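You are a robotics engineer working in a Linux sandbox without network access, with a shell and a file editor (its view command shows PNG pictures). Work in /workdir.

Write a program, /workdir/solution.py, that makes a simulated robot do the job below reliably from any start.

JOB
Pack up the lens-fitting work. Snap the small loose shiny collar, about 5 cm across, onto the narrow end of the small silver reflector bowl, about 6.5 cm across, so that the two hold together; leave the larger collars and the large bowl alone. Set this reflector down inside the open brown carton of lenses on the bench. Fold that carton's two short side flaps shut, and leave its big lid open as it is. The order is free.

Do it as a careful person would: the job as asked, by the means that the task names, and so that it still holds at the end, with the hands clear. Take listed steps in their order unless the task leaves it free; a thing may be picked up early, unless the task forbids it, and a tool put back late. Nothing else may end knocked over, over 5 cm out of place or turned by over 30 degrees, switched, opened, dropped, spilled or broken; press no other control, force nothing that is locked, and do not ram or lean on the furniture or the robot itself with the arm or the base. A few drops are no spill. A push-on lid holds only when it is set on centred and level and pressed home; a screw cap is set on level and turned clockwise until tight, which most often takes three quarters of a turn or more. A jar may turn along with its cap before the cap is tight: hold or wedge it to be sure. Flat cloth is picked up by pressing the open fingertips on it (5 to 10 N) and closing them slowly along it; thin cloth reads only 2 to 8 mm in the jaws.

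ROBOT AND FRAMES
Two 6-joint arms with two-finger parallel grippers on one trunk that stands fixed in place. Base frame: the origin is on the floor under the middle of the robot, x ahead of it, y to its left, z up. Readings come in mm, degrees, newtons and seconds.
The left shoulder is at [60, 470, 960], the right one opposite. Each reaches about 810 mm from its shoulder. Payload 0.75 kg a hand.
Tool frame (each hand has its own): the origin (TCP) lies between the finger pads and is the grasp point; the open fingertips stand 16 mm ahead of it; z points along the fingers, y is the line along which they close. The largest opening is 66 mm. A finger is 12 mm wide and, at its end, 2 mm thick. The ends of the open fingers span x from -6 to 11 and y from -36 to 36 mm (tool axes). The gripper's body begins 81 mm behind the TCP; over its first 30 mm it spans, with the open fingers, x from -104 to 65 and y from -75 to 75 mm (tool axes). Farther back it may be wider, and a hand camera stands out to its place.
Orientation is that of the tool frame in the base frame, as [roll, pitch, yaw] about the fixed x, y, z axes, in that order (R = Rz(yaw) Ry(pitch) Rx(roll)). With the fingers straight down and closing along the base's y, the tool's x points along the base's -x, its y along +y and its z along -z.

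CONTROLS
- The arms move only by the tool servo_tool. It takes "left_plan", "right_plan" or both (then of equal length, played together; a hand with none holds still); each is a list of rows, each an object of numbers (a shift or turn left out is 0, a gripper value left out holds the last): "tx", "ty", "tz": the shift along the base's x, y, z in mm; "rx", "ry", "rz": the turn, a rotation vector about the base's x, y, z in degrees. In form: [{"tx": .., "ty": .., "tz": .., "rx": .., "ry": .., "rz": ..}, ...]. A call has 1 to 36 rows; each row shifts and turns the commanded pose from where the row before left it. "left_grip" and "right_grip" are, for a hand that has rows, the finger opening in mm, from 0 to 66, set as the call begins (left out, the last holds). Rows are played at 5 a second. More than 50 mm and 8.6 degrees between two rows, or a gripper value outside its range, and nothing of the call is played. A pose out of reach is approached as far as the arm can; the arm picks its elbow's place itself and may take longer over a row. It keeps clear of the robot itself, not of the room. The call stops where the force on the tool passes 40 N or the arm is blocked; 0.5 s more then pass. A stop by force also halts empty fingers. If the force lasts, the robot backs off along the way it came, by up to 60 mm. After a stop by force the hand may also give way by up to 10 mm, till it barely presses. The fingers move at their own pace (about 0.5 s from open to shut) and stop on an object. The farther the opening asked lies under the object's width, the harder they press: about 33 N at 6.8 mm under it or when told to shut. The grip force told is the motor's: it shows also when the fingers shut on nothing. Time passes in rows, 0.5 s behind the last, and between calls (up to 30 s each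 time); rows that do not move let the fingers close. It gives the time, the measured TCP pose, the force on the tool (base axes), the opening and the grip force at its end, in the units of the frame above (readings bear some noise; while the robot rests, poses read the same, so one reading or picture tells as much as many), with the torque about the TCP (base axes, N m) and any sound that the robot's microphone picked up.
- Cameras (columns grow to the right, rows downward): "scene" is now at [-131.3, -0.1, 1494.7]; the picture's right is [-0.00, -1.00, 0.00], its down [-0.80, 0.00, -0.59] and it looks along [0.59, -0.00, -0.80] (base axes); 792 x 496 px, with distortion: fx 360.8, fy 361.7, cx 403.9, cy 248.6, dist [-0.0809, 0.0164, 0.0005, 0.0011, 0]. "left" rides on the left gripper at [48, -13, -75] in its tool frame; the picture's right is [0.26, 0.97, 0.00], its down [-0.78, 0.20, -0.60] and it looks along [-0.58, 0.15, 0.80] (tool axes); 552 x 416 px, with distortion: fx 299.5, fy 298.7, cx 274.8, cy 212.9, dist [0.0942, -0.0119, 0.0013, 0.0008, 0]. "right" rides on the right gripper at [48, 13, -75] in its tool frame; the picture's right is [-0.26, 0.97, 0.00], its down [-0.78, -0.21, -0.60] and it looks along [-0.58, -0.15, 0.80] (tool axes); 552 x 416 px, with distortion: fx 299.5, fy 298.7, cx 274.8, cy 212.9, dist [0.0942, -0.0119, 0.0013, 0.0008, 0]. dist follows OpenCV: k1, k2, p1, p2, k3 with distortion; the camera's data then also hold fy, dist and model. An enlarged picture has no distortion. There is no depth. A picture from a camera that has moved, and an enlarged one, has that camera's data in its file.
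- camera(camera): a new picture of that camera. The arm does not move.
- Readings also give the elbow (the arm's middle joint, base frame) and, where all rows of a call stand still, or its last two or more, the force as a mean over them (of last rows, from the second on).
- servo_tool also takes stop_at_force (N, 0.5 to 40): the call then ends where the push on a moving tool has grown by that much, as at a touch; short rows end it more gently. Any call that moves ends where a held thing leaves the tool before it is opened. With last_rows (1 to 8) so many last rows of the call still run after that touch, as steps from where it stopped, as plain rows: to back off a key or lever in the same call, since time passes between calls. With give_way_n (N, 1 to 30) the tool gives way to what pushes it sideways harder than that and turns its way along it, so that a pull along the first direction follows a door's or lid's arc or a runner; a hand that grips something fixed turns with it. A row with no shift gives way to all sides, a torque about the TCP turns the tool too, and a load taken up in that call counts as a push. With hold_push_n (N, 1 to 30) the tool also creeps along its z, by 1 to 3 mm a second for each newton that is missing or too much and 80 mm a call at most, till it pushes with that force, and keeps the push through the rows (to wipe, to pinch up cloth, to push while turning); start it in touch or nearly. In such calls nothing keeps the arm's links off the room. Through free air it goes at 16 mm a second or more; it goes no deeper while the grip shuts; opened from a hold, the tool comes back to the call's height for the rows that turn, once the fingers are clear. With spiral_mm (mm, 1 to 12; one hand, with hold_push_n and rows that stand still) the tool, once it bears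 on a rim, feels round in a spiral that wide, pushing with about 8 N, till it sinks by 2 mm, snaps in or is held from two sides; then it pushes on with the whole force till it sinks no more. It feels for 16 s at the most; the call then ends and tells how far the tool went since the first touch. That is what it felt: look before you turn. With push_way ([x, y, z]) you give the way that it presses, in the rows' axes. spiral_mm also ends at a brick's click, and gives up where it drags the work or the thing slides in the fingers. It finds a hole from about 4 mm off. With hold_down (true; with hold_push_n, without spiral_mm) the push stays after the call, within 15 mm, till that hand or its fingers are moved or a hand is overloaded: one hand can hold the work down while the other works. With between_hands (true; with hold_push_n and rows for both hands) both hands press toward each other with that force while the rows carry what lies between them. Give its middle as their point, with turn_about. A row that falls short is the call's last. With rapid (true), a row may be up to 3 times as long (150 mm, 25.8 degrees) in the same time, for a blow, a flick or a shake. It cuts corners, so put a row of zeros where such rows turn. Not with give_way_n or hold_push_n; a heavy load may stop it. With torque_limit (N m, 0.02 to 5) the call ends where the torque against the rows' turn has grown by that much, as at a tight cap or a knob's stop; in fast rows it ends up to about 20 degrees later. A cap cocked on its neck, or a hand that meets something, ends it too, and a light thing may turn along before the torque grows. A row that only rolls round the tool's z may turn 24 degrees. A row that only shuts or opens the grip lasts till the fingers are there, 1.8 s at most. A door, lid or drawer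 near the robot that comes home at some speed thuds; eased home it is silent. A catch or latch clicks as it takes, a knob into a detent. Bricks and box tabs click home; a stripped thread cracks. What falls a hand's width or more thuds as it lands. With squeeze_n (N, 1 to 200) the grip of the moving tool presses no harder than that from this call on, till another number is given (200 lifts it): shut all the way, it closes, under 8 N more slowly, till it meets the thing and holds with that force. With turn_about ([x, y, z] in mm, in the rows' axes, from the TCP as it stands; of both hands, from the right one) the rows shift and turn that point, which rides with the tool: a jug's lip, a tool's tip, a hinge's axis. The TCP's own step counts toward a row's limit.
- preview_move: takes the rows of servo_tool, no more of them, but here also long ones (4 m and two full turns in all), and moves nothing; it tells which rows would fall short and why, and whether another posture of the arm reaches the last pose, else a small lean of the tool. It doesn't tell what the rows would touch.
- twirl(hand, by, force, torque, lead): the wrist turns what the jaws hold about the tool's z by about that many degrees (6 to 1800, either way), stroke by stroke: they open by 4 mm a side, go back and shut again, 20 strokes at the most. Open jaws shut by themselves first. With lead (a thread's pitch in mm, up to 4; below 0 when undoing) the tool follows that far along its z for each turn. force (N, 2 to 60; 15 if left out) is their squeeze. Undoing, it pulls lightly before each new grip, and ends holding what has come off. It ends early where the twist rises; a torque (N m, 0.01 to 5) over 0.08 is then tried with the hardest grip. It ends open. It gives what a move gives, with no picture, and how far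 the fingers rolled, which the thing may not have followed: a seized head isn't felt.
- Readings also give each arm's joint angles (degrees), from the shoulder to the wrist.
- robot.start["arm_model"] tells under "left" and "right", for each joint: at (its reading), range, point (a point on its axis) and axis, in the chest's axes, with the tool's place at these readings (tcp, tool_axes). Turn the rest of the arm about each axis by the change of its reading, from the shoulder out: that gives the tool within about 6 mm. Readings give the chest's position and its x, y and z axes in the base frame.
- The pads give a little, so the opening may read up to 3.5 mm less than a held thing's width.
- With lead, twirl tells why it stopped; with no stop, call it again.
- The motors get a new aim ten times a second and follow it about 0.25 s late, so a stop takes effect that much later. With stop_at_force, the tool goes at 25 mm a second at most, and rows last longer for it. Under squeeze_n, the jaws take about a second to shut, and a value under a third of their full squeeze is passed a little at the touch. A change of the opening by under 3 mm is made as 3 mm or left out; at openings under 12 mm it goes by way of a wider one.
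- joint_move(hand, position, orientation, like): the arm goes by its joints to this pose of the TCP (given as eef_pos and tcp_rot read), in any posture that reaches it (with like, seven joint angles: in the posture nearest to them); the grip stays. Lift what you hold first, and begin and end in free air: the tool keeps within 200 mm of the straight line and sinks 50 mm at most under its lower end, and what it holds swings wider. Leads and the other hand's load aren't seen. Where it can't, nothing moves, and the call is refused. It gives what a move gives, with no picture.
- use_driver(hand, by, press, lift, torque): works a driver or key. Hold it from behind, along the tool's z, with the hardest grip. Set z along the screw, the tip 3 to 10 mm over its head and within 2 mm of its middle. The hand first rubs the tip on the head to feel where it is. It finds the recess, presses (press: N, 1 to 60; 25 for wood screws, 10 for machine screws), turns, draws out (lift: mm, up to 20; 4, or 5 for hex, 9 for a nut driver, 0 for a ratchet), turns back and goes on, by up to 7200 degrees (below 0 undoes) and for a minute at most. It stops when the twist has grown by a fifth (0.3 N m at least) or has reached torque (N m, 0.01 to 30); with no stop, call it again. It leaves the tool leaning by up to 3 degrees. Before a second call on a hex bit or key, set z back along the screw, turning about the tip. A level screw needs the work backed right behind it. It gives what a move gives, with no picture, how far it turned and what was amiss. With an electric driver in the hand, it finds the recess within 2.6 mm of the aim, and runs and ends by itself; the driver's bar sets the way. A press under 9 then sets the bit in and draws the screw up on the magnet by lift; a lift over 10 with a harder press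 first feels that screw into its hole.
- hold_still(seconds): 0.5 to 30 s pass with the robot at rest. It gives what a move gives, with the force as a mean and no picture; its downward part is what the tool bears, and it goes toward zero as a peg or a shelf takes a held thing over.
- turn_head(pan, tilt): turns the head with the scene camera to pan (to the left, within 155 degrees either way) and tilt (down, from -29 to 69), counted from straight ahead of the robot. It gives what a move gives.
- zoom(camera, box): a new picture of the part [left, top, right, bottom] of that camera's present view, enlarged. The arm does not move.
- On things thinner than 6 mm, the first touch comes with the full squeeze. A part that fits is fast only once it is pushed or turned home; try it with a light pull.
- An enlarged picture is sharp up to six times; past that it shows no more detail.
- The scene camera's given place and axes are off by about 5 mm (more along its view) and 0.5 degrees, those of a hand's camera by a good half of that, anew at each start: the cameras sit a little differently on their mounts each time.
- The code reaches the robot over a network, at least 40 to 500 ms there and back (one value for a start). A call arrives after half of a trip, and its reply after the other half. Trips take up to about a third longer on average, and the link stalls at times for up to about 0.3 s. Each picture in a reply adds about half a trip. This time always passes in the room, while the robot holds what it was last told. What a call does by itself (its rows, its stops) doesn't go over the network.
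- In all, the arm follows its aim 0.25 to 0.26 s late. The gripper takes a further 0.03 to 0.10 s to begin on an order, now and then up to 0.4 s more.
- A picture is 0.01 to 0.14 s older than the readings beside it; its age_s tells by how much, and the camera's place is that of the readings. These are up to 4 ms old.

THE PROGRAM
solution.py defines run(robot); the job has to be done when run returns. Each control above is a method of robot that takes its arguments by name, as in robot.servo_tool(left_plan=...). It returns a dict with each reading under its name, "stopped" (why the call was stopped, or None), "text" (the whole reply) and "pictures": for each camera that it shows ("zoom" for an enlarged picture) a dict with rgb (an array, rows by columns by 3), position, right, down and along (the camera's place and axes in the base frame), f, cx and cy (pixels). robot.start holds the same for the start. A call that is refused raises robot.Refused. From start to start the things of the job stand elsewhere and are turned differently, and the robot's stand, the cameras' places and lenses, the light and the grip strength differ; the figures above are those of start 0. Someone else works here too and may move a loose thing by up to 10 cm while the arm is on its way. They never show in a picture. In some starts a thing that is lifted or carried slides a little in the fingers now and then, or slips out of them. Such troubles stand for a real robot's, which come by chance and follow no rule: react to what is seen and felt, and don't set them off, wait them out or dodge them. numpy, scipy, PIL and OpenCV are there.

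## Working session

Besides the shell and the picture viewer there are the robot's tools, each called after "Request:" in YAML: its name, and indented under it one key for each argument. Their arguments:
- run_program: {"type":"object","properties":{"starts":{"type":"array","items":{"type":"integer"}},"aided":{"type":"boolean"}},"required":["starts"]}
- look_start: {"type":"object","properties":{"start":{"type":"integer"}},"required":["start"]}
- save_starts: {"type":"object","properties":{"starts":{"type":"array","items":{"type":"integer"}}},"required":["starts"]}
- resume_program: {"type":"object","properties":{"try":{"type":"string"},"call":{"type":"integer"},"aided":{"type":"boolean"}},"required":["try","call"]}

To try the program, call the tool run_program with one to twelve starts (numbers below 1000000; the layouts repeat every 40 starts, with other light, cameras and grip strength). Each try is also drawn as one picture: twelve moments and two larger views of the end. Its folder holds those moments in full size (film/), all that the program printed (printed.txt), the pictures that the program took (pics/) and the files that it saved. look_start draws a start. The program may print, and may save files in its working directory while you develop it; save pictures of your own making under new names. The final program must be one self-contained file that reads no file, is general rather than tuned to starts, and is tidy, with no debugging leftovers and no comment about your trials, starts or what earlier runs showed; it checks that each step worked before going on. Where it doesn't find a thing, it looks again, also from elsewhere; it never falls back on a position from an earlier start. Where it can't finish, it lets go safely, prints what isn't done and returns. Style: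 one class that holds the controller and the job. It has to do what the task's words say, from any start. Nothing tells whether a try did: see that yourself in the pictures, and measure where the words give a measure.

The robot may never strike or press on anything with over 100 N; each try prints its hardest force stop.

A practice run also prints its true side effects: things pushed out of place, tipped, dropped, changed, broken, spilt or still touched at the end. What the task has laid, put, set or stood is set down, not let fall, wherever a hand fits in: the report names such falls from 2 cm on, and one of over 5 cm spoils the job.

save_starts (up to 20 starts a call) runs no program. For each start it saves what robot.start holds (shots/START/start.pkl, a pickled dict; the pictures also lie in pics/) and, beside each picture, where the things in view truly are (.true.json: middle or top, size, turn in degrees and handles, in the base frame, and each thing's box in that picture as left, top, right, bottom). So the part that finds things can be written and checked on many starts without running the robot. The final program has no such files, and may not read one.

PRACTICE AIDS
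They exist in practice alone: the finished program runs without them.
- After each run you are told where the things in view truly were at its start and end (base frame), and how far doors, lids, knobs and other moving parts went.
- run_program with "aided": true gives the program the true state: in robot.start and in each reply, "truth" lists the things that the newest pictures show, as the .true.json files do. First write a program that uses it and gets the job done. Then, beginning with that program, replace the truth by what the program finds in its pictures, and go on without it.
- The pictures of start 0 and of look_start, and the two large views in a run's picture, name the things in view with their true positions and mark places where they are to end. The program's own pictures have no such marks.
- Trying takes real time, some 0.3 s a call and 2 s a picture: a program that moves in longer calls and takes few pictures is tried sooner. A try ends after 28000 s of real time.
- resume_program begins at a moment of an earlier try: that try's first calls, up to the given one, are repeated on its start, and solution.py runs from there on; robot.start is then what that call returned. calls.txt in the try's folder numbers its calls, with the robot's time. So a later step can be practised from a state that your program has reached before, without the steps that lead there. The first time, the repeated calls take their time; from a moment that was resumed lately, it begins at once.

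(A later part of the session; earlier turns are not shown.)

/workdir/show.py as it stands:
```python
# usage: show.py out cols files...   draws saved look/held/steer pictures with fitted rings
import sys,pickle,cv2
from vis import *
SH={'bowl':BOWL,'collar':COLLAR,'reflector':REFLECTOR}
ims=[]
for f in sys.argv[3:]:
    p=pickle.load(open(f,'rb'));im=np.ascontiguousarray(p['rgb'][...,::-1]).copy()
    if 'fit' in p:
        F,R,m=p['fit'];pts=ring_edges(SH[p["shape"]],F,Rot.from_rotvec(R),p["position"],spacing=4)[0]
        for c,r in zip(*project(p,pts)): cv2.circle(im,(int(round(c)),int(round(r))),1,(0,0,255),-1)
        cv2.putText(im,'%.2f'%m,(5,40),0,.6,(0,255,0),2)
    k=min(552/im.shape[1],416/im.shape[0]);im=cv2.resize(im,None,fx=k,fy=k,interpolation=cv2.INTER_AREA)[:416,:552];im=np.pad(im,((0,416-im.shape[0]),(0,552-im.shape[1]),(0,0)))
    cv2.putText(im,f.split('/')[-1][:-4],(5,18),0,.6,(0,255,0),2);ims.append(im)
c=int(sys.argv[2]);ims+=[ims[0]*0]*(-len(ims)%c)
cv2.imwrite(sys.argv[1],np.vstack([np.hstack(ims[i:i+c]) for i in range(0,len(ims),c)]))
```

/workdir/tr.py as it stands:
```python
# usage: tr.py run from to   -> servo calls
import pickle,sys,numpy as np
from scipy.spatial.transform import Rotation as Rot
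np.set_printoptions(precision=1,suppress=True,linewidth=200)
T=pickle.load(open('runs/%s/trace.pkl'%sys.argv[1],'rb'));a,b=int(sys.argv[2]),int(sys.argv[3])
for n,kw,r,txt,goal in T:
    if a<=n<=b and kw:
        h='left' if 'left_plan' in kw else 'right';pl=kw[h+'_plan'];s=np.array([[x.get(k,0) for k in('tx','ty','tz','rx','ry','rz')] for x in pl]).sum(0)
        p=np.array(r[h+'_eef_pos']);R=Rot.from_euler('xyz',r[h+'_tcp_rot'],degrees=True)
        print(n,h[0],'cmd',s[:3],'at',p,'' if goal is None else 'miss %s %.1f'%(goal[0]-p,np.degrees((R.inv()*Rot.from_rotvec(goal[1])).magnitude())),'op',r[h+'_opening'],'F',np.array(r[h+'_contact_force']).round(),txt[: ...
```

```bash
cd /workdir; cut -c1-170 runs/021_start2/log.txt | grep -v "clips\|   err\|press" | head -70
```

```text
#7 carton [ 404.7 -129.5  881.5] -9.9 {1: 195.0, -1: 195.0} 0.79 | l [193.4] r [196.1]
#9 1 spot collar [403.9 199.6 760.7] [-0. -0.] 0.68 | collar [None, None, None]
#14 mount [-1.5 -0.3  2. ] 0.93
#15 2 look collar [414.2 207.9 759. ] [ 0.4 -3.1] 0.66 | collar [[410.0, 210.0, 774.0], -90.0, 0]
#20 3 spot collar [404.2 199.7 760.2] [-0. -0.] 0.67 | collar [[410.0, 210.0, 774.0], -90.0, 0]
#21 carton [ 410.6 -122.   881.5] -10.0 {1: 195.0, -1: 195.0} 0.79 | l [193.4] r [196.1]
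1.0 2.4 1.3 3.0 2.5 2.8   #45 heard thud
2.3 0.1 0.1 0.1 0.3 #55 carton [ 410.1 -122.5  881.5] -10.1 {1: 4.0, -1: 195.0} 0.90 | l [-0.0] r [196.7]
#57 carton [ 410.1 -122.5  881.5] -10.1 {1: 4.0, -1: 195.0} 0.90 | l [-0.0] r [196.7]
#60 4 spot bowl [563.4 164.5 760.7] [-0. -0.] 0.77 | bowl [[563.0, 169.0, 776.0], -139.0, 0]
#63 5 spot collar [410.4 207.5 759.9] [-0. -0.] 0.68 | collar [[410.0, 210.0, 774.0], -90.0, 0]
#68 6 look bowl [563.4 165.2 762.2] [1.  0.2] 0.66 | bowl [[563.0, 169.0, 776.0], -139.0, 0]
#68 bring -7.21 [499.8 267.9 760. ]
#71 7 look bowl [563.7 163.9 759.9] [ 0.3 -0.1] 0.67 | bowl [[563.0, 169.0, 776.0], -139.0, 0]
#73 8 look bowl [563.5 163.5 760.2] [-0.3  0.2] 0.72 | bowl [[563.0, 169.0, 776.0], -139.0, 0]
#78 width 57.0
#80 9 held bowl [563.5 164.9 776.4] [0.4 0.1] 0.76 | bowl [[563.0, 170.0, 793.0], -140.0, 0]
  #81 STOP stopped in row 8 (left hand): the held thing left the tool; the commanded pose is now the 
Setback: the bowl slipped out of the left hand
#87 carton [ 410.1 -122.5  881.5] -10.1 {1: 4.0, -1: 195.0} 0.90 | l [-0.0] r [196.7]
#90 10 spot bowl [535.4 211.9 760.5] [-0. -0.] 0.79 | bowl [[535.0, 216.0, 776.0], 168.0, 0]
#93 11 spot collar [410.4 207.5 759.8] [-0. -0.] 0.68 | collar [[410.0, 210.0, 774.0], -90.0, 0]
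#97 12 look bowl [561.8 234.3 770.4] [-1.2  1. ] 0.11 | bowl [[558.0, 270.0, 776.0], 169.0, 0]
Setback: the bowl is not where it was seen
#101 carton [ 410.1 -122.5  881.5] -10.1 {1: 4.0, -1: 195.0} 0.90 | l [-0.0] r [196.7]
#104 13 spot bowl [558.7 265.5 760.9] [-0. -0.] 0.76 | bowl [[558.0, 270.0, 776.0], 169.0, 0]
#107 14 spot collar [409.2 207.1 761.5] [-0. -0.] 0.68 | collar [[410.0, 210.0, 774.0], -90.0, 0]
#111 15 look bowl [559.  267.7 758.9] [ 0.3 -0.9] 0.67 | bowl [[558.0, 270.0, 776.0], 169.0, 0]
#111 bring -14.23 [479.  322.3 760. ]
#114 16 look bowl [557.8 266.7 760.5] [0.5 1.7] 0.61 | bowl [[558.0, 270.0, 776.0], 169.0, 0]
#117 17 look bowl [559.8 266.6 759.5] [-0.   0.2] 0.60 | bowl [[558.0, 270.0, 776.0], 169.0, 0]
#120 width 55.9
#122 18 held bowl [560.  266.3 776. ] [-0.5 -0.8] 0.60 | bowl [[558.0, 269.0, 792.0], 169.0, 0]
#127 19 held bowl [480.  322.6 770. ] [ 0.1 -0.5] 0.63 | bowl [[479.0, 325.0, 786.0], 164.0, 1]
2.2 2.0 3.8 0.8 #131 stood [479.5 321.8 761.2]
#137 carton [ 410.1 -122.5  881.5] -10.1 {1: 4.0, -1: 195.0} 0.90 | l [-0.0] r [196.7]
#140 20 spot bowl [479.1 320.9 760.8] [-0. -0.] 0.79 | bowl [[478.0, 324.0, 776.0], 164.0, 0]
#143 21 spot collar [410.4 207.5 759.9] [-0. -0.] 0.67 | collar [[410.0, 210.0, 774.0], -90.0, 0]
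#147 22 look bowl [480.3 321.1 760.1] [-0.6 -1.8] 0.69 | bowl [[478.0, 324.0, 776.0], 164.0, 0]
#147 assemble -15.51 [-16.8   0. ]
#151 23 look collar [409.5 205.9 758.6] [-0.1  0.8] 0.62 | collar [[410.0, 210.0, 774.0], -90.0, 0]
#154 24 look collar [410.6 206.8 760.8] [-0.  0.] 0.62 | collar [[410.0, 210.0, 774.0], -90.0, 0]
#158 width 50.5
#160 25 held collar [412.4 206.4 780.8] [-0.9 -0.4] 0.62 | collar [[412.0, 210.0, 794.0], -90.0, 0]
#166 26 held collar [473.6 308.  806.5] [ 0.4 -0.2] 0.64 | collar [[473.0, 310.0, 820.0], -88.0, 1]
#166 26 steer bowl [478.9 321.3 760. ] [0. 0.] 0.81 | bowl [[478.0, 324.0, 776.0], 164.0, 0]
#168 27 held collar [475.4 305.8 796.7] [ 0.2 -0.9] 0.61 | collar [[475.0, 308.0, 810.0], -88.0, 1]
#168 27 steer bowl [479.2 321.1 760. ] [0. 0.] 0.81 | bowl [[478.0, 324.0, 776.0], 164.0, 0]
#169 28 held collar [475.4 305.8 796.7] [ 0.4 -0.9] 0.62 | collar [[475.0, 308.0, 810.0], -88.0, 1]
#169 28 steer bowl [479.4 321.2 760. ] [0. 0.] 0.81 | bowl [[478.0, 324.0, 776.0], 164.0, 0]
#171 29 held collar [472.8 306.4 789.8] [ 0.5 -0.2] 0.65 | collar [[472.0, 309.0, 803.0], -88.0, 1]
#171 29 steer bowl [479.4 321.2 760. ] [0. 0.] 0.83 | bowl [[478.0, 324.0, 776.0], 164.0, 0]
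#172 30 held collar [472.7 306.4 789.9] [ 0.5 -0.1] 0.65 | collar [[472.0, 309.0, 803.0], -88.0, 1]
#172 30 steer bowl [479.5 321.3 760. ] [0. 0.] 0.85 | bowl [[478.0, 324.0, 776.0], 164.0, 0]
#174 31 held collar [477.9 311.6 788.2] [ 0.4 -0.5] 0.66 | collar [[477.0, 314.0, 802.0], -89.0, 1]
#174 31 steer bowl [479.  321.5 760. ] [0. 0.] 0.88 | bowl [[478.0, 324.0, 776.0], 164.0, 0]
#176 32 held collar [476.7 314.8 788.2] [ 0.5 -0.4] 0.69 | collar [[476.0, 317.0, 802.0], -88.0, 1]
#176 32 steer bowl [479.  321.2 760. ] [0. 0.] 0.90 | bowl [[479.0, 324.0, 776.0], 164.0, 0]
#177 33 held collar [476.6 314.8 788.2] [ 0.6 -0.3] 0.68 | collar [[476.0, 317.0, 802.0], -88.0, 1]
#177 33 steer bowl [479.1 321.1 760. ] [0. 0.] 0.88 | bowl [[479.0, 324.0, 776.0], 164.0, 0]
#179 34 held collar [478.5 320.8 788.7] [ 0.6 -0.5] 0.69 | collar [[478.0, 323.0, 802.0], -88.0, 1]
#179 34 steer bowl [477.7 320.4 760. ] [0. 0.] 0.89 | bowl [[478.0, 323.0, 776.0], 160.0, 0]
#181 35 held collar [477.2 321.5 788.8] [0.7 0.2] 0.68 | collar [[477.0, 324.0, 802.0], -88.0, 1]
#181 35 steer bowl [476.9 321.2 760. ] [0. 0.] 0.82 | bowl [[477.0, 324.0, 776.0], 160.0, 0]
#193 36 held collar [475.3 322.5 808.5] [0.3 0.8] 0.62 | collar [[475.0, 325.0, 822.0], -88.0, 0]
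#193 pull 0.2 0.25
#194 37 held collar [475.3 322.5 808.8] [0.3 0.5] 0.66 | collar [[475.0, 325.0, 822.0], -88.0, 0]
#194 37 steer bowl [482.8 321.6 760. ] [0. 0.] 0.29 | bowl [[470.0, 327.0, 776.0], 163.0, 0]
Setback: the bowl has been moved
#197 38 held collar [409.1 207.  771.2] [0.4 0.3] 0.66 | collar [[409.0, 211.0, 785.0], -89.0, 1]
```

```bash
cd /workdir; cut -c1-150 runs/021_start27/log.txt | grep -v "clips\|   err\|press\|carton\|spot collar" | head -90
```

```text
#16 mount [2.7 0.2 1.4] 0.94
#17 2 look collar [506.8 212.5 761.2] [-1.3  2.1] 0.80 | collar [[510.0, 210.0, 774.0], -90.0, 0]
#68 4 spot bowl [602.4 321.2 761.1] [-0.  0.] 0.75 | bowl [[604.0, 317.0, 776.0], 47.0, 0]
#74 6 look bowl [604.2 318.7 758.6] [-0.6 -0.1] 0.86 | bowl [[604.0, 317.0, 776.0], 47.0, 0]
#74 bring 44.73 [578.1 400.3 760. ]
#76 7 look bowl [604.2 320.  760.2] [0.1 0.2] 0.83 | bowl [[604.0, 317.0, 776.0], 47.0, 0]
#81 8 look bowl [604.3 320.  759.6] [ 0.1 -0.3] 0.84 | bowl [[604.0, 317.0, 776.0], 47.0, 0]
#90 width 57.5
#92 9 held bowl [603.1 321.1 776.2] [0.3 0. ] 0.70 | bowl [[603.0, 318.0, 794.0], 46.0, 0]
#95 10 held bowl [577.  402.4 769.7] [-0.5  0.6] 0.78 | bowl [[577.0, 401.0, 785.0], -12.0, 1]
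0.6 0.4 1.5 0.1 2.2 0.9 1.8 0.3 0.5 #104 stood [578.8 402.7 761.4]
#116 11 spot bowl [576.2 405.6 761.3] [ 0. -0.] 0.73 | bowl [[578.0, 401.0, 776.0], -12.0, 0]
#123 13 look bowl [579.  401.3 760.9] [-0.6 -0.8] 0.71 | bowl [[578.0, 401.0, 776.0], -12.0, 0]
#123 bring -11.03 [563.2 311.6 760. ]
#125 14 look bowl [578.  402.2 759.5] [-0.1 -0.1] 0.69 | bowl [[578.0, 401.0, 776.0], -12.0, 0]
#129 15 look bowl [577.9 402.2 760.8] [0.2 0.2] 0.69 | bowl [[578.0, 401.0, 776.0], -12.0, 0]
#132 width 56.6
#134 16 held bowl [580.2 402.2 776. ] [-0.3 -0.4] 0.68 | bowl [[580.0, 401.0, 793.0], -12.0, 0]
#138 17 held bowl [562.6 310.7 768.4] [0.1 0.3] 0.66 | bowl [[562.0, 308.0, 785.0], -20.0, 0]
2.3 4.3 1.3 #141 stood [562.3 310.9 760.5]
#151 18 spot bowl [560.7 312.6 760.7] [ 0. -0.] 0.76 | bowl [[562.0, 308.0, 776.0], -20.0, 0]
#158 20 look bowl [561.3 310.7 759.9] [0.6 1.7] 0.72 | bowl [[562.0, 308.0, 776.0], -20.0, 0]
#158 bring -21.39 [578.2 400.3 760. ]
#160 21 look bowl [563.5 309.9 760.3] [-0.3 -1.4] 0.71 | bowl [[562.0, 308.0, 776.0], -20.0, 0]
#162 22 look bowl [562.3 310.3 760. ] [ 0.  -0.1] 0.67 | bowl [[562.0, 308.0, 776.0], -20.0, 0]
#169 width 53.2
#171 23 held bowl [566.  309.4 778.9] [-0.1  0. ] 0.69 | bowl [[566.0, 307.0, 796.0], -24.0, 0]
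  #172 STOP stopped in row 5 (left hand): the held thing left the tool; the commanded pose is now the 
Setback: the bowl slipped out of the left hand
#181 24 spot bowl [570.1 353.7 761.7] [ 0. -0.] 0.76 | bowl [[573.0, 350.0, 776.0], -19.0, 0]
#188 26 look bowl [573.8 350.7 760.8] [-0.3 -0.4] 0.71 | bowl [[573.0, 350.0, 776.0], -19.0, 0]
#188 bring -20.72 [596.1 265.5 760. ]
#190 27 look bowl [571.8 351.2 758.2] [-0.1  0.4] 0.74 | bowl [[573.0, 350.0, 776.0], -19.0, 0]
#193 28 look bowl [572.4 351.8 760.7] [ 0.3 -0. ] 0.69 | bowl [[573.0, 350.0, 776.0], -19.0, 0]
#197 width 56.6
#199 29 held bowl [573.4 352.1 774.5] [ 0.1 -0.2] 0.64 | bowl [[573.0, 350.0, 792.0], -20.0, 0]
#203 30 held bowl [595.8 265.9 770.3] [0.1 0.1] 0.65 | bowl [[595.0, 263.0, 786.0], -23.0, 0]
1.2 4.4 3.9 #206 stood [596.1 265.3 760.8]
#216 31 spot bowl [594.4 267.  760.5] [-0. -0.] 0.75 | bowl [[595.0, 263.0, 776.0], -24.0, 0]
#223 33 look bowl [594.8 265.9 759.8] [0.2 0.7] 0.82 | bowl [[595.0, 263.0, 776.0], -24.0, 0]
#223 bring -24.76 [571.5 360.9 760. ]
#225 34 look bowl [595.8 265.8 759.7] [ 0.1 -0.1] 0.86 | bowl [[595.0, 263.0, 776.0], -24.0, 0]
#229 35 look bowl [596.  265.7 760.1] [0.1 0.2] 0.83 | bowl [[595.0, 263.0, 776.0], -24.0, 0]
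#233 width 56.1
#235 36 held bowl [596.1 266.  773.5] [-0.1  0.2] 0.76 | bowl [[595.0, 263.0, 790.0], -24.0, 0]
#241 37 held bowl [571.2 361.2 769.7] [ 0.1 -0.1] 0.79 | bowl [[571.0, 359.0, 786.0], -15.0, 1]
2.0 3.3 3.0 #244 stood [573.5 360.2 761.4]
#254 38 spot bowl [569.6 362.5 761.3] [-0. -0.] 0.74 | bowl [[572.0, 358.0, 776.0], -15.0, 0]
#261 40 look bowl [572.7 359.1 760. ] [-0.5 -0.8] 0.69 | bowl [[572.0, 358.0, 776.0], -15.0, 0]
#261 bring -15.82 [587.8 277.  760. ]
#263 41 look bowl [571.4 360.1 759.9] [ 0.1 -0.3] 0.69 | bowl [[572.0, 358.0, 776.0], -15.0, 0]
#266 42 look bowl [571.2 359.9 760.3] [0.1 0.3] 0.71 | bowl [[572.0, 358.0, 776.0], -15.0, 0]
#269 width 57.5
#271 43 held bowl [573.1 360.4 775.6] [-0.4  0.9] 0.68 | bowl [[572.0, 359.0, 793.0], -15.0, 0]
#275 44 held bowl [588.8 276.3 769.7] [ 0.2 -1.3] 0.68 | bowl [[588.0, 273.0, 787.0], -22.0, 1]
-1.1 3.2 2.2 0.1 3.5 -0.2 1.2 #282 stood [591.  275.5 760.8]
#292 45 spot bowl [588.7 277.1 760.6] [-0. -0.] 0.75 | bowl [[590.0, 273.0, 776.0], -22.0, 0]
#299 47 look bowl [589.3 276.3 759.5] [0.2 0.7] 0.81 | bowl [[590.0, 273.0, 776.0], -22.0, 0]
#299 bring -20.0 [571.6 360.9 760. ]
#301 48 look bowl [590.2 275.8 760.1] [ 0.1 -0.2] 0.86 | bowl [[590.0, 273.0, 776.0], -22.0, 0]
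#303 49 look bowl [590.3 275.9 760.1] [-0. -0.] 0.79 | bowl [[590.0, 273.0, 776.0], -22.0, 0]
#309 width 55.4
#311 50 held bowl [591.4 276.6 774.2] [-0.1  0.8] 0.78 | bowl [[591.0, 274.0, 791.0], -22.0, 1]
#317 51 held bowl [570.  362.6 768.6] [0.3 0.5] 0.80 | bowl [[569.0, 360.0, 785.0], -15.0, 1]
1.9 1.1 2.2 2.5 #321 stood [571.9 361.6 760.9]
#331 52 spot bowl [568.9 363.6 760.9] [ 0. -0.] 0.75 | bowl [[571.0, 359.0, 776.0], -15.0, 0]
#338 54 look bowl [571.2 359.9 759.6] [-0.4 -0.6] 0.71 | bowl [[571.0, 359.0, 776.0], -15.0, 0]
#338 bring -15.75 [588. 277. 760.]
#341 55 look bowl [570.4 360.4 759.9] [0.4 1.5] 0.69 | bowl [[571.0, 359.0, 776.0], -15.0, 0]
#344 56 look bowl [572.3 360.6 761.7] [ 0.  -1.6] 0.71 | bowl [[571.0, 359.0, 776.0], -15.0, 0]
#350 width 51.8
#352 57 held bowl [574.1 361.1 776. ] [-0.3 -0.1] 0.65 | bowl [[574.0, 360.0, 794.0], -17.0, 0]
#355 58 held bowl [587.5 276.9 770.9] [0.1 0.2] 0.66 | bowl [[587.0, 274.0, 788.0], -24.0, 0]
5.1 3.3 3.1 #358 stood [587.  276.6 759.4]
#368 59 spot bowl [585.6 278.4 760.6] [ 0. -0.] 0.75 | bowl [[587.0, 274.0, 776.0], -24.0, 0]
#375 61 look bowl [586.1 277.3 758.1] [-0.1  0.9] 0.80 | bowl [[587.0, 274.0, 776.0], -24.0, 0]
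#375 bring -15.98 [573.3 370.8 760. ]
#377 62 look bowl [587.2 277.2 760.1] [ 0.1 -0.2] 0.82 | bowl [[587.0, 274.0, 776.0], -24.0, 0]
#379 63 look bowl [587.1 277.3 760.2] [-0.   0.2] 0.80 | bowl [[587.0, 274.0, 776.0], -24.0, 0]
#383 width 56.4
#385 64 held bowl [586.5 277.6 774.5] [-0.3 -0.2] 0.78 | bowl [[586.0, 275.0, 792.0], -22.0, 0]
#391 65 held bowl [574.  371.1 769.9] [-0.  -0.1] 0.76 | bowl [[573.0, 369.0, 787.0], -11.0, 1]
2.8 3.0 1.2 2.3 #395 stood [575.4 370.1 760.6]
#405 66 spot bowl [572.8 372.8 761. ] [ 0. -0.] 0.76 | bowl [[574.0, 368.0, 776.0], -12.0, 0]
#412 68 look bowl [575.6 369.1 760.4] [-0.4 -1.1] 0.70 | bowl [[574.0, 368.0, 776.0], -12.0, 0]
#412 bring -10.65 [587.9 277.  760. ]
#415 69 look bowl [573.6 369.6 759.1] [0.1 0.3] 0.71 | bowl [[574.0, 368.0, 776.0], -12.0, 0]
#419 70 look bowl [574.3 369.8 760.6] [ 0.1 -0.2] 0.68 | bowl [[574.0, 368.0, 776.0], -12.0, 0]
#422 width 55.9
  #423 STOP stopped in row 7 (left hand): the held thing left the tool; the commanded pose is now the 
```

```bash
cd /workdir; cut -c1-150 runs/021_start2/log.txt | awk '/^#179/{p=1} p' | grep -v "clips\|carton\|spot collar\|look collar" | awk 'NR<=18 || /press|pull|stood|Setback|heard|reflector|stow|plan|width|assemble|STOP/'
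```

```text
#179 34 held collar [478.5 320.8 788.7] [ 0.6 -0.5] 0.69 | collar [[478.0, 323.0, 802.0], -88.0, 1]
#179 34 steer bowl [477.7 320.4 760. ] [0. 0.] 0.89 | bowl [[478.0, 323.0, 776.0], 160.0, 0]
#179    err 0 29 [0.7 0.7 0.3]
#181 35 held collar [477.2 321.5 788.8] [0.7 0.2] 0.68 | collar [[477.0, 324.0, 802.0], -88.0, 1]
#181 35 steer bowl [476.9 321.2 760. ] [0. 0.] 0.82 | bowl [[477.0, 324.0, 776.0], 160.0, 0]
#181    err 0 29 [0.2 0.4 0.1]
#182    press [ 1.1 -0.1  0.1] [12.3, -5.3, -3.3]
#183    press [ 0.2 -0.1 -1.2] [12.8, -5.1, -1.3]
#184    press [ 0.7 -0.3 -1.4] [11.6, -5.1, 2.0]
#185    press [ 0.9 -0.4 -2. ] [10.4, -5.5, 5.8]
#186    press [ 1.  -0.5 -2.1] [8.3, -1.6, 8.5]
#187    press [ 1.1 -0.5 -2.2] [6.3, -3.3, 11.7]
#188    press [ 1.1 -0.5 -2.2] [5.4, -3.5, 15.4]
#189    press [ 1.1 -0.5 -2.4] [5.3, -3.0, 17.6]
#190    press [ 1.2 -0.5 -2.7] [3.0, -3.1, 20.2]
#193 36 held collar [475.3 322.5 808.5] [0.3 0.8] 0.62 | collar [[475.0, 325.0, 822.0], -88.0, 0]
#193 pull 0.2 0.25
#194 37 held collar [475.3 322.5 808.8] [0.3 0.5] 0.66 | collar [[475.0, 325.0, 822.0], -88.0, 0]
Setback: the bowl has been moved
2.9 2.4 4.5 #200 stood [407.5 207.5 761.5]
#218 assemble -19.5 [-20.9   0. ]
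#228 width 50.2
#260    press [ 0.5 -0.3  0.6] [-1.5, 0.7, -5.6]
#261    press [ 1.6 -0.9  1.1] [2.1, -1.5, -3.3]
#262    press [ 3.4 -1.7  1.2] [7.6, -2.5, -1.0]
#263    press [ 1.8 -0.9 -1.3] [10.8, -4.1, -0.9]
#264    press [ 2.2 -1.1 -1.5] [13.5, -4.9, 3.3]
#265    press [ 1.5 -0.9 -1.4] [15.6, -4.7, 5.4]
#266    press [ 1.4 -0.9 -1.5] [13.1, -5.8, 7.6]
#267    press [ 1.7 -1.  -1.6] [11.8, -5.0, 11.9]
#268    press [ 1.9 -1.  -1.7] [11.1, -4.7, 14.1]
#271 pull 0.19 0.55
#292    press [ 1.1 -0.4  0.4] [3.1, -1.6, -2.2]
#293    press [ 1.8 -1.   0.4] [4.4, -1.3, 0.4]
#294    press [ 3.  -1.3  0.1] [6.5, -3.2, 1.6]
#295    press [ 2.1 -0.9 -1.9] [7.7, -3.8, 4.5]
#296    press [ 2.1 -0.9 -2. ] [12.5, -5.7, 7.5]
#297    press [ 2.2 -1.  -2.1] [11.0, -5.2, 11.2]
#298    press [ 2.1 -1.  -2.1] [12.4, -5.1, 13.1]
#299    press [ 1.9 -1.  -2.2] [12.0, -4.3, 14.9]
#300    press [ 1.8 -1.  -2.4] [9.8, -3.8, 18.9]
  #301 heard snap
#301    press [ 1.6 -1.2 -3.2] [10.6, -3.7, 20.6]
#304 pull 0.88 0.26
#307 74 held reflector [461.2 329.  769.5] [-0.4  0.4] 0.74 | bowl [[460.0, 331.0, 786.0], 167.0, 1]
1.9 1.7 1.8 2.1 1.7 #312 stood [463.8 328.1 760.2]
#325 77 spot reflector [464.7 328.9 759.1] [-0. -0.] 0.74 | bowl [[463.0, 331.0, 776.0], 167.0, 0]
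#325 plan [-54.7  20. ] [51.5 10. ] 36.88 [16.7 20. ]
#329 78 look reflector [463.5 321.3 763. ] [-0.6 -0.6] 0.79 | bowl [[463.0, 331.0, 776.0], 167.0, 0]
#333 79 look reflector [462.4 322.  759.6] [ 0.  -0.1] 0.76 | bowl [[463.0, 331.0, 776.0], 167.0, 0]
#336 width 51.0
#338 80 held reflector [463.9 319.7 781. ] [-0.5 -0.2] 0.64 | bowl [[465.0, 328.0, 797.0], 167.0, 1]
#344 81 held reflector [410.2 -26.  891.9] [0.5 1.4] 0.62 | bowl [[411.0, -19.0, 912.0], 93.0, 2]
3.5 3.5 1.0 0.0 0.0 3.0 2.7 -0.1 0.9 0.2 0.0 0.0 #356 stood [410.8 -28.4 877.3]
#366 82 spot reflector [411.9 -24.2 882.2] [-0. -0.] 0.57 | bowl [[412.0, -21.0, 897.0], 94.0, 1]
#372 83 look reflector [411.8 -20.7 880.6] [-0.2  1.5] 0.66 | bowl [[412.0, -21.0, 897.0], 94.0, 1]
#375 84 look reflector [411.7 -24.  880.7] [ 0.1 -0. ] 0.70 | bowl [[412.0, -21.0, 897.0], 94.0, 1]
#378 85 look reflector [411.  -25.9 884. ] [-0.1  0. ] 0.65 | bowl [[412.0, -21.0, 897.0], 94.0, 1]
#382 width 50.5
#384 86 held reflector [412.7 -25.6 899.6] [-0.2  0.1] 0.62 | bowl [[414.0, -20.0, 915.0], 94.0, 1]
#384 stow [ 30.  -39.9 -93.5] -10 15 26.43
#391 87 held reflector [ 434.  -166.3  816.9] [ 0.5 -0.4] 0.55 | bowl [[435.0, -159.0, 834.0], -4.0, 0]
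1.6 3.8 2.0 1.2 2.0 3.3 2.9 2.9 3.1 0.8 0.8 1.0 0.3 0.0 0.4 #406 stood [ 438.1 -163.8  790.7]
#409 88 look reflector [ 429.  -152.2  791.8] [6.4 8.8] 0.20 | bowl [[434.0, -157.0, 859.0], -2.0, 3]
```

View /workdir/runs/021_start2/film.png

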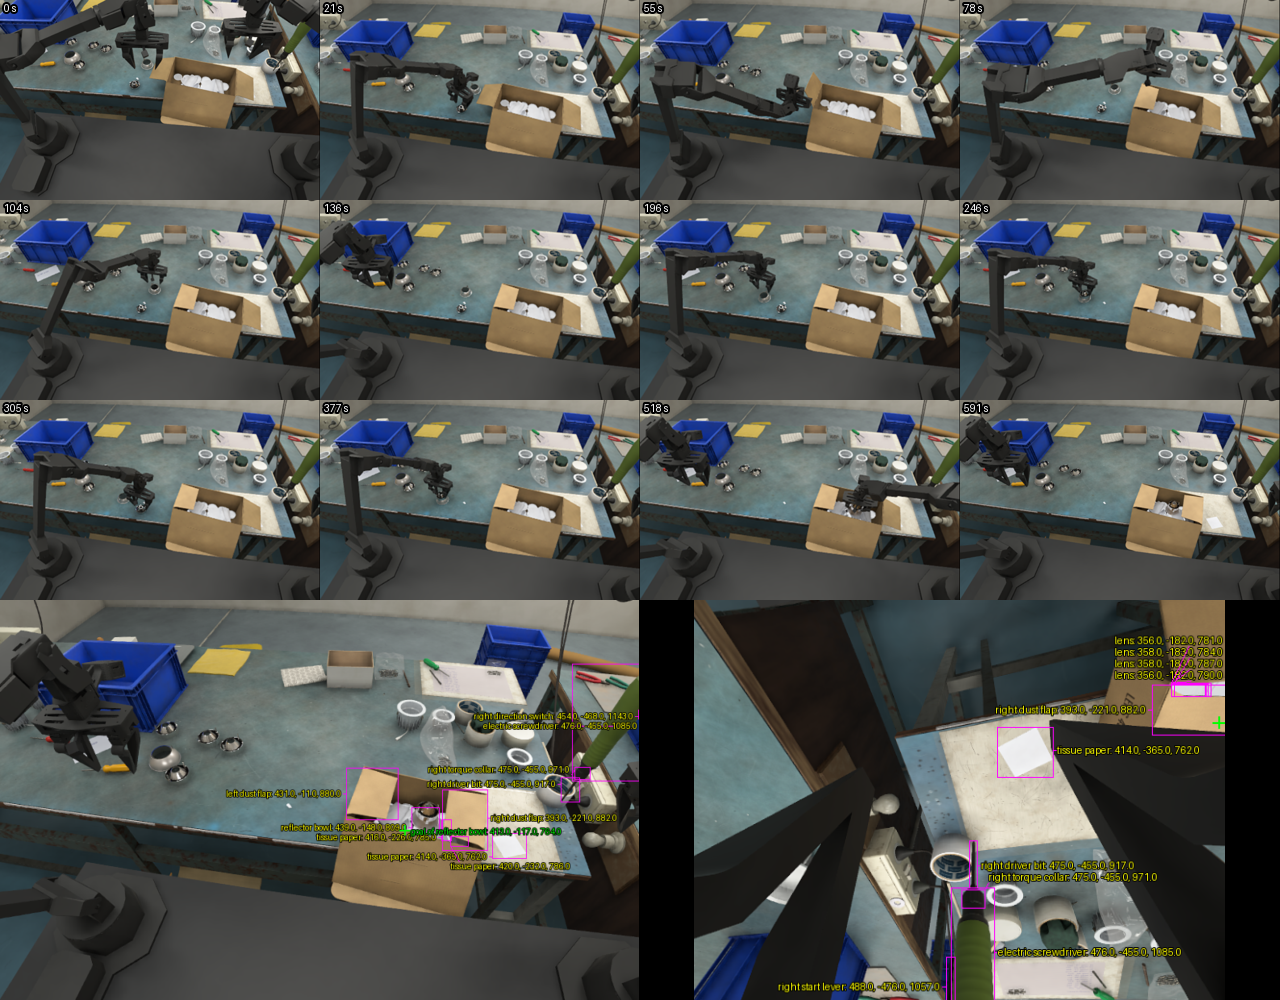

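```bash
cd /workdir; python3 tr.py 021_start2 389 414 | cut -c1-150; python3 show.py v/a.png 3 runs/021_start2/{86_held_reflector,87_held_reflector,88_look_reflector,35_held_collar,36_held_collar,37_held_collar}.pkl
```

```text
389 r cmd [ 6.   5.9 -0.1] at [ 435.4 -166.5  855. ] miss [1.5 3.1 3. ] 0.4 op 50.5 F [-11. -10.   2.] 
390 r cmd [1.5 3.1 3. ] at [ 438.1 -162.7  858.6] miss [-1.2 -0.7 -0.6] 0.4 op 50.5 F [-13. -12.   0.] 
392 r cmd [ 0.  0. -3.] at [ 438.2 -163.   857. ]  op 50.5 F [-9. -8.  3.] 
393 r cmd [-0.   0.2 -3. ] at [ 438.5 -163.3  853.2]  op 50.5 F [-11. -10.   2.] 
394 r cmd [-0.2  0.3 -3. ] at [ 439.  -162.7  851.2]  op 50.5 F [-9. -8.  3.] 
395 r cmd [-0.4  0.  -3. ] at [ 440.4 -161.4  850. ]  op 50.5 F [-0. -0.  5.] 
396 r cmd [-1.1 -0.6 -3. ] at [ 440.3 -161.7  848. ]  op 50.5 F [2. 2. 5.] 
397 r cmd [-1.1 -0.5 -3. ] at [ 438.9 -162.5  844.7]  op 50.5 F [3. 2. 5.] 
398 r cmd [-0.4 -0.1 -3. ] at [ 439.  -162.1  841.8]  op 50.5 F [4. 2. 6.] 
399 r cmd [-0.4 -0.3 -3. ] at [ 438.2 -162.4  838.9]  op 50.5 F [2. 2. 5.] 
400 r cmd [-0.  -0.1 -3. ] at [ 437.9 -162.5  835.8]  op 50.5 F [1. 0. 5.] 
401 r cmd [ 0.1 -0.1 -3. ] at [ 438.8 -161.9  835. ]  op 50.5 F [3. 1. 8.] 
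402 r cmd [-0.3 -0.4 -3. ] at [ 439.5 -161.5  834.2]  op 50.5 F [ 4.  2. 10.] 
403 r cmd [-0.7 -0.6 -3. ] at [ 440.3 -161.7  833.2]  op 50.5 F [ 4.  4. 14.] 
404 r cmd [-1.1 -0.5 -3. ] at [ 440.8 -161.6  832.9]  op 50.5 F [ 8.  7. 16.] 
405 r cmd [-1.3 -0.5 -3. ] at [ 440.8 -161.4  832.9]  op 50.5 F [ 9.  7. 17.] 
406 r cmd [-1.3 -0.6 -3. ] at [ 441.  -161.1  832.5]  op 50.5 F [ 8.  6. 20.] 
407 r cmd [0. 0. 0.] at [ 434.5 -165.5  818.7]  op 60.8 F [-2. -3.  6.] 
408 r cmd [ 3.4  7.6 72. ] at [ 432.3 -161.1  868.1] miss [2.8 0.4 3.5] 0.6 op 61.0 F [ 5.  3. -7.] 
410 r cmd [0. 0. 0.] at [ 433.3 -160.1  871. ]  op 65.9 F [ 8.  6. -4.] 
411 r cmd [  0.    0.  108.6] at [ 436.1 -158.1  975.6] miss [-2.8 -2.   4. ] 0.2 op 65.9 F [ 1. -0. -9.] 
412 r cmd [  1.2   1.1 107.8] at [ 437.9 -154.1 1098.6] miss [ -1.8  -4.  -19. ] 2.3 op 65.9 F [-11. -11. -10.] 
413 r cmd [ -1.3  -3.5 -21.8] at [ 436.4 -157.4 1083. ] miss [-0.3 -0.7 -3.4] 0.5 op 65.9 F [-2. -2.  2.] 
414 r cmd [-194.7 -259.    -1.8] at [ 243.7 -415.6 1081.9] miss [-1.  -0.6 -2.3] 0.2 op 65.9 F [9. 5. 4.] 
```

View /workdir/v/a.png

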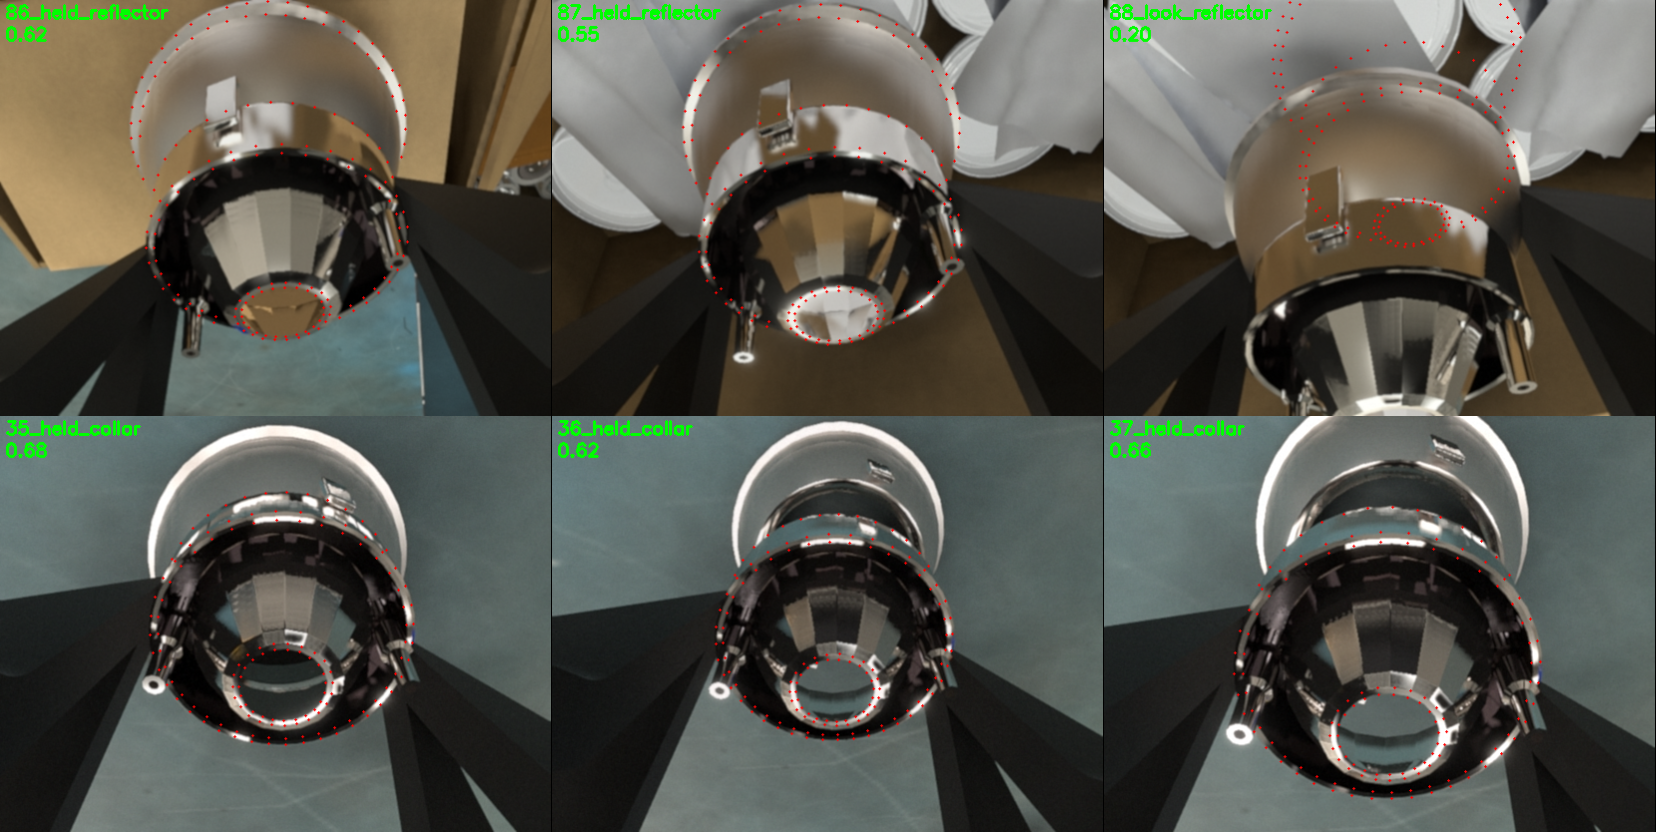

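```bash
cd /workdir; cut -c1-130 runs/021_start12/log.txt | grep -v "clips\|carton\|spot collar\|look collar" | awk '/err 0 29/{e=$0;next} /press/{if(e)print e; e=""; print; next} /steer bowl/{l=$0} /Setback/{print l} /pull|stood|Setback|heard|stow|plan|width|assemble|STOP|bring|look reflector/' | head -100
```

```text
#67 bring -71.94 [515.9 308.1 760. ]
#75 width 56.2
3.3 3.3 2.5 1.8 #86 stood [515.1 309.6 760.5]
#103 assemble -19.45 [-18.8   0. ]
#113 width 50.7
#136    err 0 29 [-0.   0.7  0.1]
#137    press [-0.7  0.3 -0.3] [13.3, -4.7, -4.1]
#138    press [ 0.4 -0.1 -0.5] [15.6, -4.2, -2.5]
#139    press [ 1.4 -0.2 -0.4] [13.0, -4.4, -1.0]
#140    press [ 0.5 -0.1 -1.9] [11.9, -4.0, 0.1]
#141    press [ 1.  -0.2 -2.3] [15.0, -5.1, 5.0]
#142    press [ 1.4 -0.3 -2.4] [11.9, -4.3, 6.0]
#143    press [ 1.5 -0.3 -2.6] [12.0, -2.4, 9.5]
#144    press [ 1.5 -0.3 -2.8] [11.1, -2.6, 11.4]
#145    press [ 1.6 -0.3 -2.8] [9.7, -2.5, 14.0]
#148 pull 0.23 0.3
#149 29 steer bowl [517.9 307.4 760. ] [0. 0.] 0.30 | bowl [[506.0, 311.0, 776.0], -18.0, 0]
Setback: the bowl has been moved
2.5 3.5 2.7 1.2 #157 stood [409.8 261.8 761. ]
#174 assemble -19.49 [-19.1   0. ]
#189 width 50.7
#207    err 0 29 [0.1 0.7 0.8]
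#208    press [0.8 0.5 0.2] [-3.1, 0.8, 0.5]
#209    press [ 2.4 -0.1  0.1] [0.5, -1.1, 1.3]
#210    press [ 1.9  0.1 -1.7] [5.7, -2.1, 3.6]
#211    press [ 2.6  0.  -2.1] [13.2, -4.7, 8.8]
#212    press [ 2.5  0.  -2.1] [15.0, -5.1, 10.2]
#213    press [ 2.4  0.  -2.1] [13.5, -3.9, 11.8]
#214    press [ 2.2  0.  -2.2] [13.7, -3.0, 14.8]
#215    press [ 2.2  0.  -2.5] [12.4, -3.0, 17.3]
#216    press [ 1.8  0.2 -2.5] [14.0, -3.5, 17.9]
#219 pull 0.24 0.31
#220 46 steer bowl [509.1 311.8 760. ] [0. 0.] 0.38 | bowl [[495.0, 312.0, 776.0], -14.0, 0]
Setback: the bowl has been moved
2.1 3.5 2.9 #228 stood [409.1 261.4 760.8]
#246 assemble -15.76 [-7.  0.]
#256 width 51.5
#275    err 0 29 [-0.1 -0.4 -1. ]
#276    press [ 0.2  0.7 -0.4] [15.9, -5.8, -3.6]
#277    press [ 0.3  0.8 -0.9] [13.0, -4.2, -2.4]
#278    press [ 1.5  0.3 -1. ] [9.0, -3.2, 0.2]
#279    press [ 1.2  0.5 -2.8] [11.6, -3.5, 0.0]
#280    press [ 1.2  0.2 -3.5] [13.8, -2.9, 3.7]
#281    press [ 1.6  0.1 -3.7] [14.7, -3.9, 7.8]
#282    press [ 1.7  0.2 -3.8] [14.4, -2.5, 10.3]
#283    press [ 1.7  0.1 -4. ] [11.4, -2.3, 13.1]
#284    press [ 1.7  0.1 -4.1] [11.3, -1.2, 14.4]
#285    press [ 1.8  0.1 -4.3] [10.3, -1.7, 17.6]
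#288 pull 0.22 0.35
#289 64 steer bowl [499.4 311.8 760. ] [0. 0.] 0.35 | bowl [[486.0, 312.0, 776.0], -19.0, 0]
Setback: the bowl has been moved
-0.3 -0.4 0.0 1.6 2.1 1.4 1.1 1.2 1.8 0.9 #304 stood [411.6 259.6 760.9]
#322 assemble -20.09 [4.9 0. ]
#333 width 51.7
#350    err 0 29 [-0.3  0.4  1.3]
#351    press [ 0.5 -0.4  0. ] [13.2, -4.9, -3.3]
#352    press [ 0.9  0.1 -0.6] [14.4, -4.5, -2.3]
#353    press [ 1.4  0.1 -1.3] [15.3, -5.7, 1.5]
#354    press [ 1.6  0.1 -1.5] [13.0, -4.7, 4.6]
#355    press [ 1.6  0.1 -1.6] [11.9, -3.6, 8.6]
#356    press [ 1.6  0.1 -1.7] [11.5, -3.4, 10.4]
#357    press [ 1.4  0.2 -1.7] [12.3, -3.7, 12.3]
#358    press [ 1.5  0.1 -1.8] [9.7, -1.8, 15.7]
#359    press [ 1.5 -0.1 -2.2] [8.9, -2.2, 18.1]
#362 pull 0.23 0.27
#363 81 steer bowl [492.4 314.8 760. ] [0. 0.] 0.35 | bowl [[477.0, 315.0, 776.0], -17.0, 0]
Setback: the bowl has been moved
1.3 3.9 2.1 2.0 #371 stood [410.8 258.9 760.5]
#388 assemble -8.18 [12.8  0. ]
#398 width 50.4
#421    err 0 29 [0.3 0.  0.8]
#422    press [-0.2  0.  -1. ] [1.3, -0.1, 5.3]
#423    press [ 0.2  0.  -1.9] [-1.1, 0.4, 8.1]
#424    press [ 0.4  0.  -2.1] [1.3, -0.3, 13.4]
#425    press [ 0.8 -0.2 -2.2] [0.0, 0.4, 17.6]
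  #426 heard snap
#426    press [ 0.5  0.  -3.2] [-1.6, 1.8, 20.5]
#430 pull 0.92 0.32
2.2 3.0 3.7 #435 stood [473.1 319.  761.2]
#447 plan [-51.8  10. ] [54.9 20. ] 36.64 [19.9 10. ]
#451 105 look reflector [471.6 320.6 759. ] [0.5 0.7] 0.79 | bowl [[474.0, 317.0, 776.0], -18.0, 0]
#453 106 look reflector [473.2 320.2 760.2] [0.  0.1] 0.78 | bowl [[474.0, 317.0, 776.0], -18.0, 0]
#456 width 51.7
-1.0 -0.4 6.0 1.3 3.1 0.2 0.0 0.2 #473 stood [409.1  24.1 881.8]
#487 110 look reflector [407.9  14.5 881. ] [-1.1  2.1] 0.69 | bowl [[408.0, 22.0, 897.0], -89.0, 1]
#489 111 look reflector [404.6  21.5 882.1] [ 0.2 -0. ] 0.72 | bowl [[408.0, 22.0, 897.0], -89.0, 1]
#491 112 look reflector [404.5  21.2 882.9] [-0.  0.] 0.69 | bowl [[408.0, 22.0, 897.0], -89.0, 1]
#496 width 52.0
#498 stow [ 30.  -50.  -93.5] -10 20 23.61
-0.6 -0.4 -0.1 3.9 2.7 0.5 2.9 3.1 2.7 3.1 3.0 0.3 0.7 0.4 #518 stood [ 431.6 -121.8  793.1]
#522 115 look reflector [ 430.1 -126.7  792.9] [1.8 1.9] 0.67 | bowl [[432.0, -123.0, 809.0], -175.0, 4]
1.3 1.8 1.2 3.2 2.4   #548 heard thud
```

```bash
cd /workdir; cut -c1-130 runs/021_start6/log.txt | grep -v "clips\|carton\|spot collar\|look collar" | awk '/err 0 29/{e=$0;next} /press/{if(e)print e; e=""; print; next} /steer bowl/{l=$0} /Setback/{print l} /pull|stood|Setback|heard|stow|plan|width|assemble|STOP|bring|look reflector/' | head -40; python3 tr.py 021_start2 180 193 | cut -c1-140
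```

```text
2.3 1.9 -0.5 3.0 3.6 2.9 3.8   #43 heard thud
#67 bring -51.63 [524.7 343.8 760. ]
#76 width 56.1
2.3 2.5 1.9 2.1 0.3 0.3 0.5 #91 stood [529.2 341.5 761.5]
#109 assemble -14.54 [-15.8   0. ]
#121 width 50.2
#138    err 0 29 [0.3 0.4 0.3]
#139    press [-0.9  0.4 -0.2] [8.7, -3.8, -2.4]
#140    press [ 0.6  0.6 -0.1] [11.1, -2.9, -1.3]
#141    press [ 0.4  0.5 -1.6] [11.0, -3.2, -1.1]
#142    press [ 1.1  0.3 -1.9] [8.5, -1.6, 1.4]
#143    press [ 1.4  0.2 -2. ] [8.5, -1.7, 5.4]
#144    press [ 1.6  0.2 -2.3] [10.7, -1.9, 8.1]
#145    press [ 1.6  0.3 -2.5] [10.9, -2.5, 10.3]
  #146 heard snap
#146    press [ 1.1  0.4 -3.1] [9.7, -2.0, 12.0]
#149 pull 0.86 0.35
-0.3 -0.1 1.7 1.6 2.8 0.9 2.0 #160 stood [530.9 346.9 761.1]
#173 plan [-48.  20.] [50.9 30. ] 40.57 [25.5 20. ]
#179 30 look reflector [532.7 345.2 762. ] [-0.4 -0.2] 0.80 | bowl [[531.0, 348.0, 776.0], 168.0, 0]
#181 31 look reflector [532.  345.6 759.3] [-0.2  0.2] 0.80 | bowl [[531.0, 348.0, 776.0], 168.0, 0]
#184 width 51.1
2.3 0.3 0.8 1.9 5.0 1.7 0.0 0.4 1.2 0.1 0.1 0.0 #202 stood [463.6  19.5 878.7]
#219 35 look reflector [462.7  20.4 885.8] [1.  2.9] 0.65 | bowl [[463.0, 23.0, 897.0], 93.0, 1]
#222 36 look reflector [461.9  21.2 886.2] [ 0.4 -0.2] 0.64 | bowl [[463.0, 23.0, 897.0], 93.0, 1]
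#227 37 look reflector [461.6  20.4 882.6] [ 0.3 -0. ] 0.62 | bowl [[463.0, 23.0, 897.0], 93.0, 1]
#233 width 51.5
#235 stow [ 30.  -39.9 -93.5] -10 30 16.19
1.8 0.0 -0.1 2.1 2.2 2.7 3.5 3.1 3.0 5.1 2.3 2.4 0.3 0.8 0.8 0.0 0.5 #261 stood [ 487.2 -113.9  787.2]
#264 40 look reflector [ 482.2 -118.2  788.3] [0.9 3.1] 0.58 | bowl [[486.0, -110.0, 809.0], 9.0, 3]
2.3 1.6 2.4 2.3 3.0 2.9   #291 heard thud
180 l cmd [-2.   0.  -0.5] at [481.  320.  807.5] miss [ 0.4 -1.1 -0. ] 0.1 op 50.5 F [16. -6. -5.] 
182 l cmd [ 0.  0. -3.] at [482.1 319.9 807.6]  op 50.5 F [12. -5. -3.] 
183 l cmd [-0.8  0.1 -3. ] at [481.2 319.9 806.3]  op 50.5 F [13. -5. -1.] 
184 l cmd [-0.1  0.1 -3. ] at [481.7 319.7 806.1]  op 50.5 F [12. -5.  2.] 
185 l cmd [-0.5  0.2 -3. ] at [481.9 319.6 805.5]  op 50.5 F [10. -6.  6.] 
186 l cmd [-0.6  0.3 -3. ] at [482.  319.5 805.4]  op 50.5 F [ 8. -2.  8.] 
187 l cmd [-0.7  0.3 -3. ] at [482.1 319.5 805.3]  op 50.5 F [ 6. -3. 12.] 
188 l cmd [-0.8  0.3 -3. ] at [482.1 319.5 805.3]  op 50.5 F [ 5. -4. 15.] 
189 l cmd [-0.8  0.3 -3. ] at [482.1 319.5 805.1]  op 50.5 F [ 5. -3. 18.] 
190 l cmd [-0.8  0.3 -3. ] at [482.2 319.5 804.8]  op 50.2 F [ 3. -3. 20.] 
191 l cmd [ 0.   0.  21.3] at [476.4 322.4 806. ]  op 50.2 F [-1.  0. -6.] 
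192 l cmd [ 4.9 -1.9 28.2] at [479.  321.2 827.1] miss [-2.6  1.2 -3.1] 0.5 op 50.2 F [-1. -1. -9.] 
```

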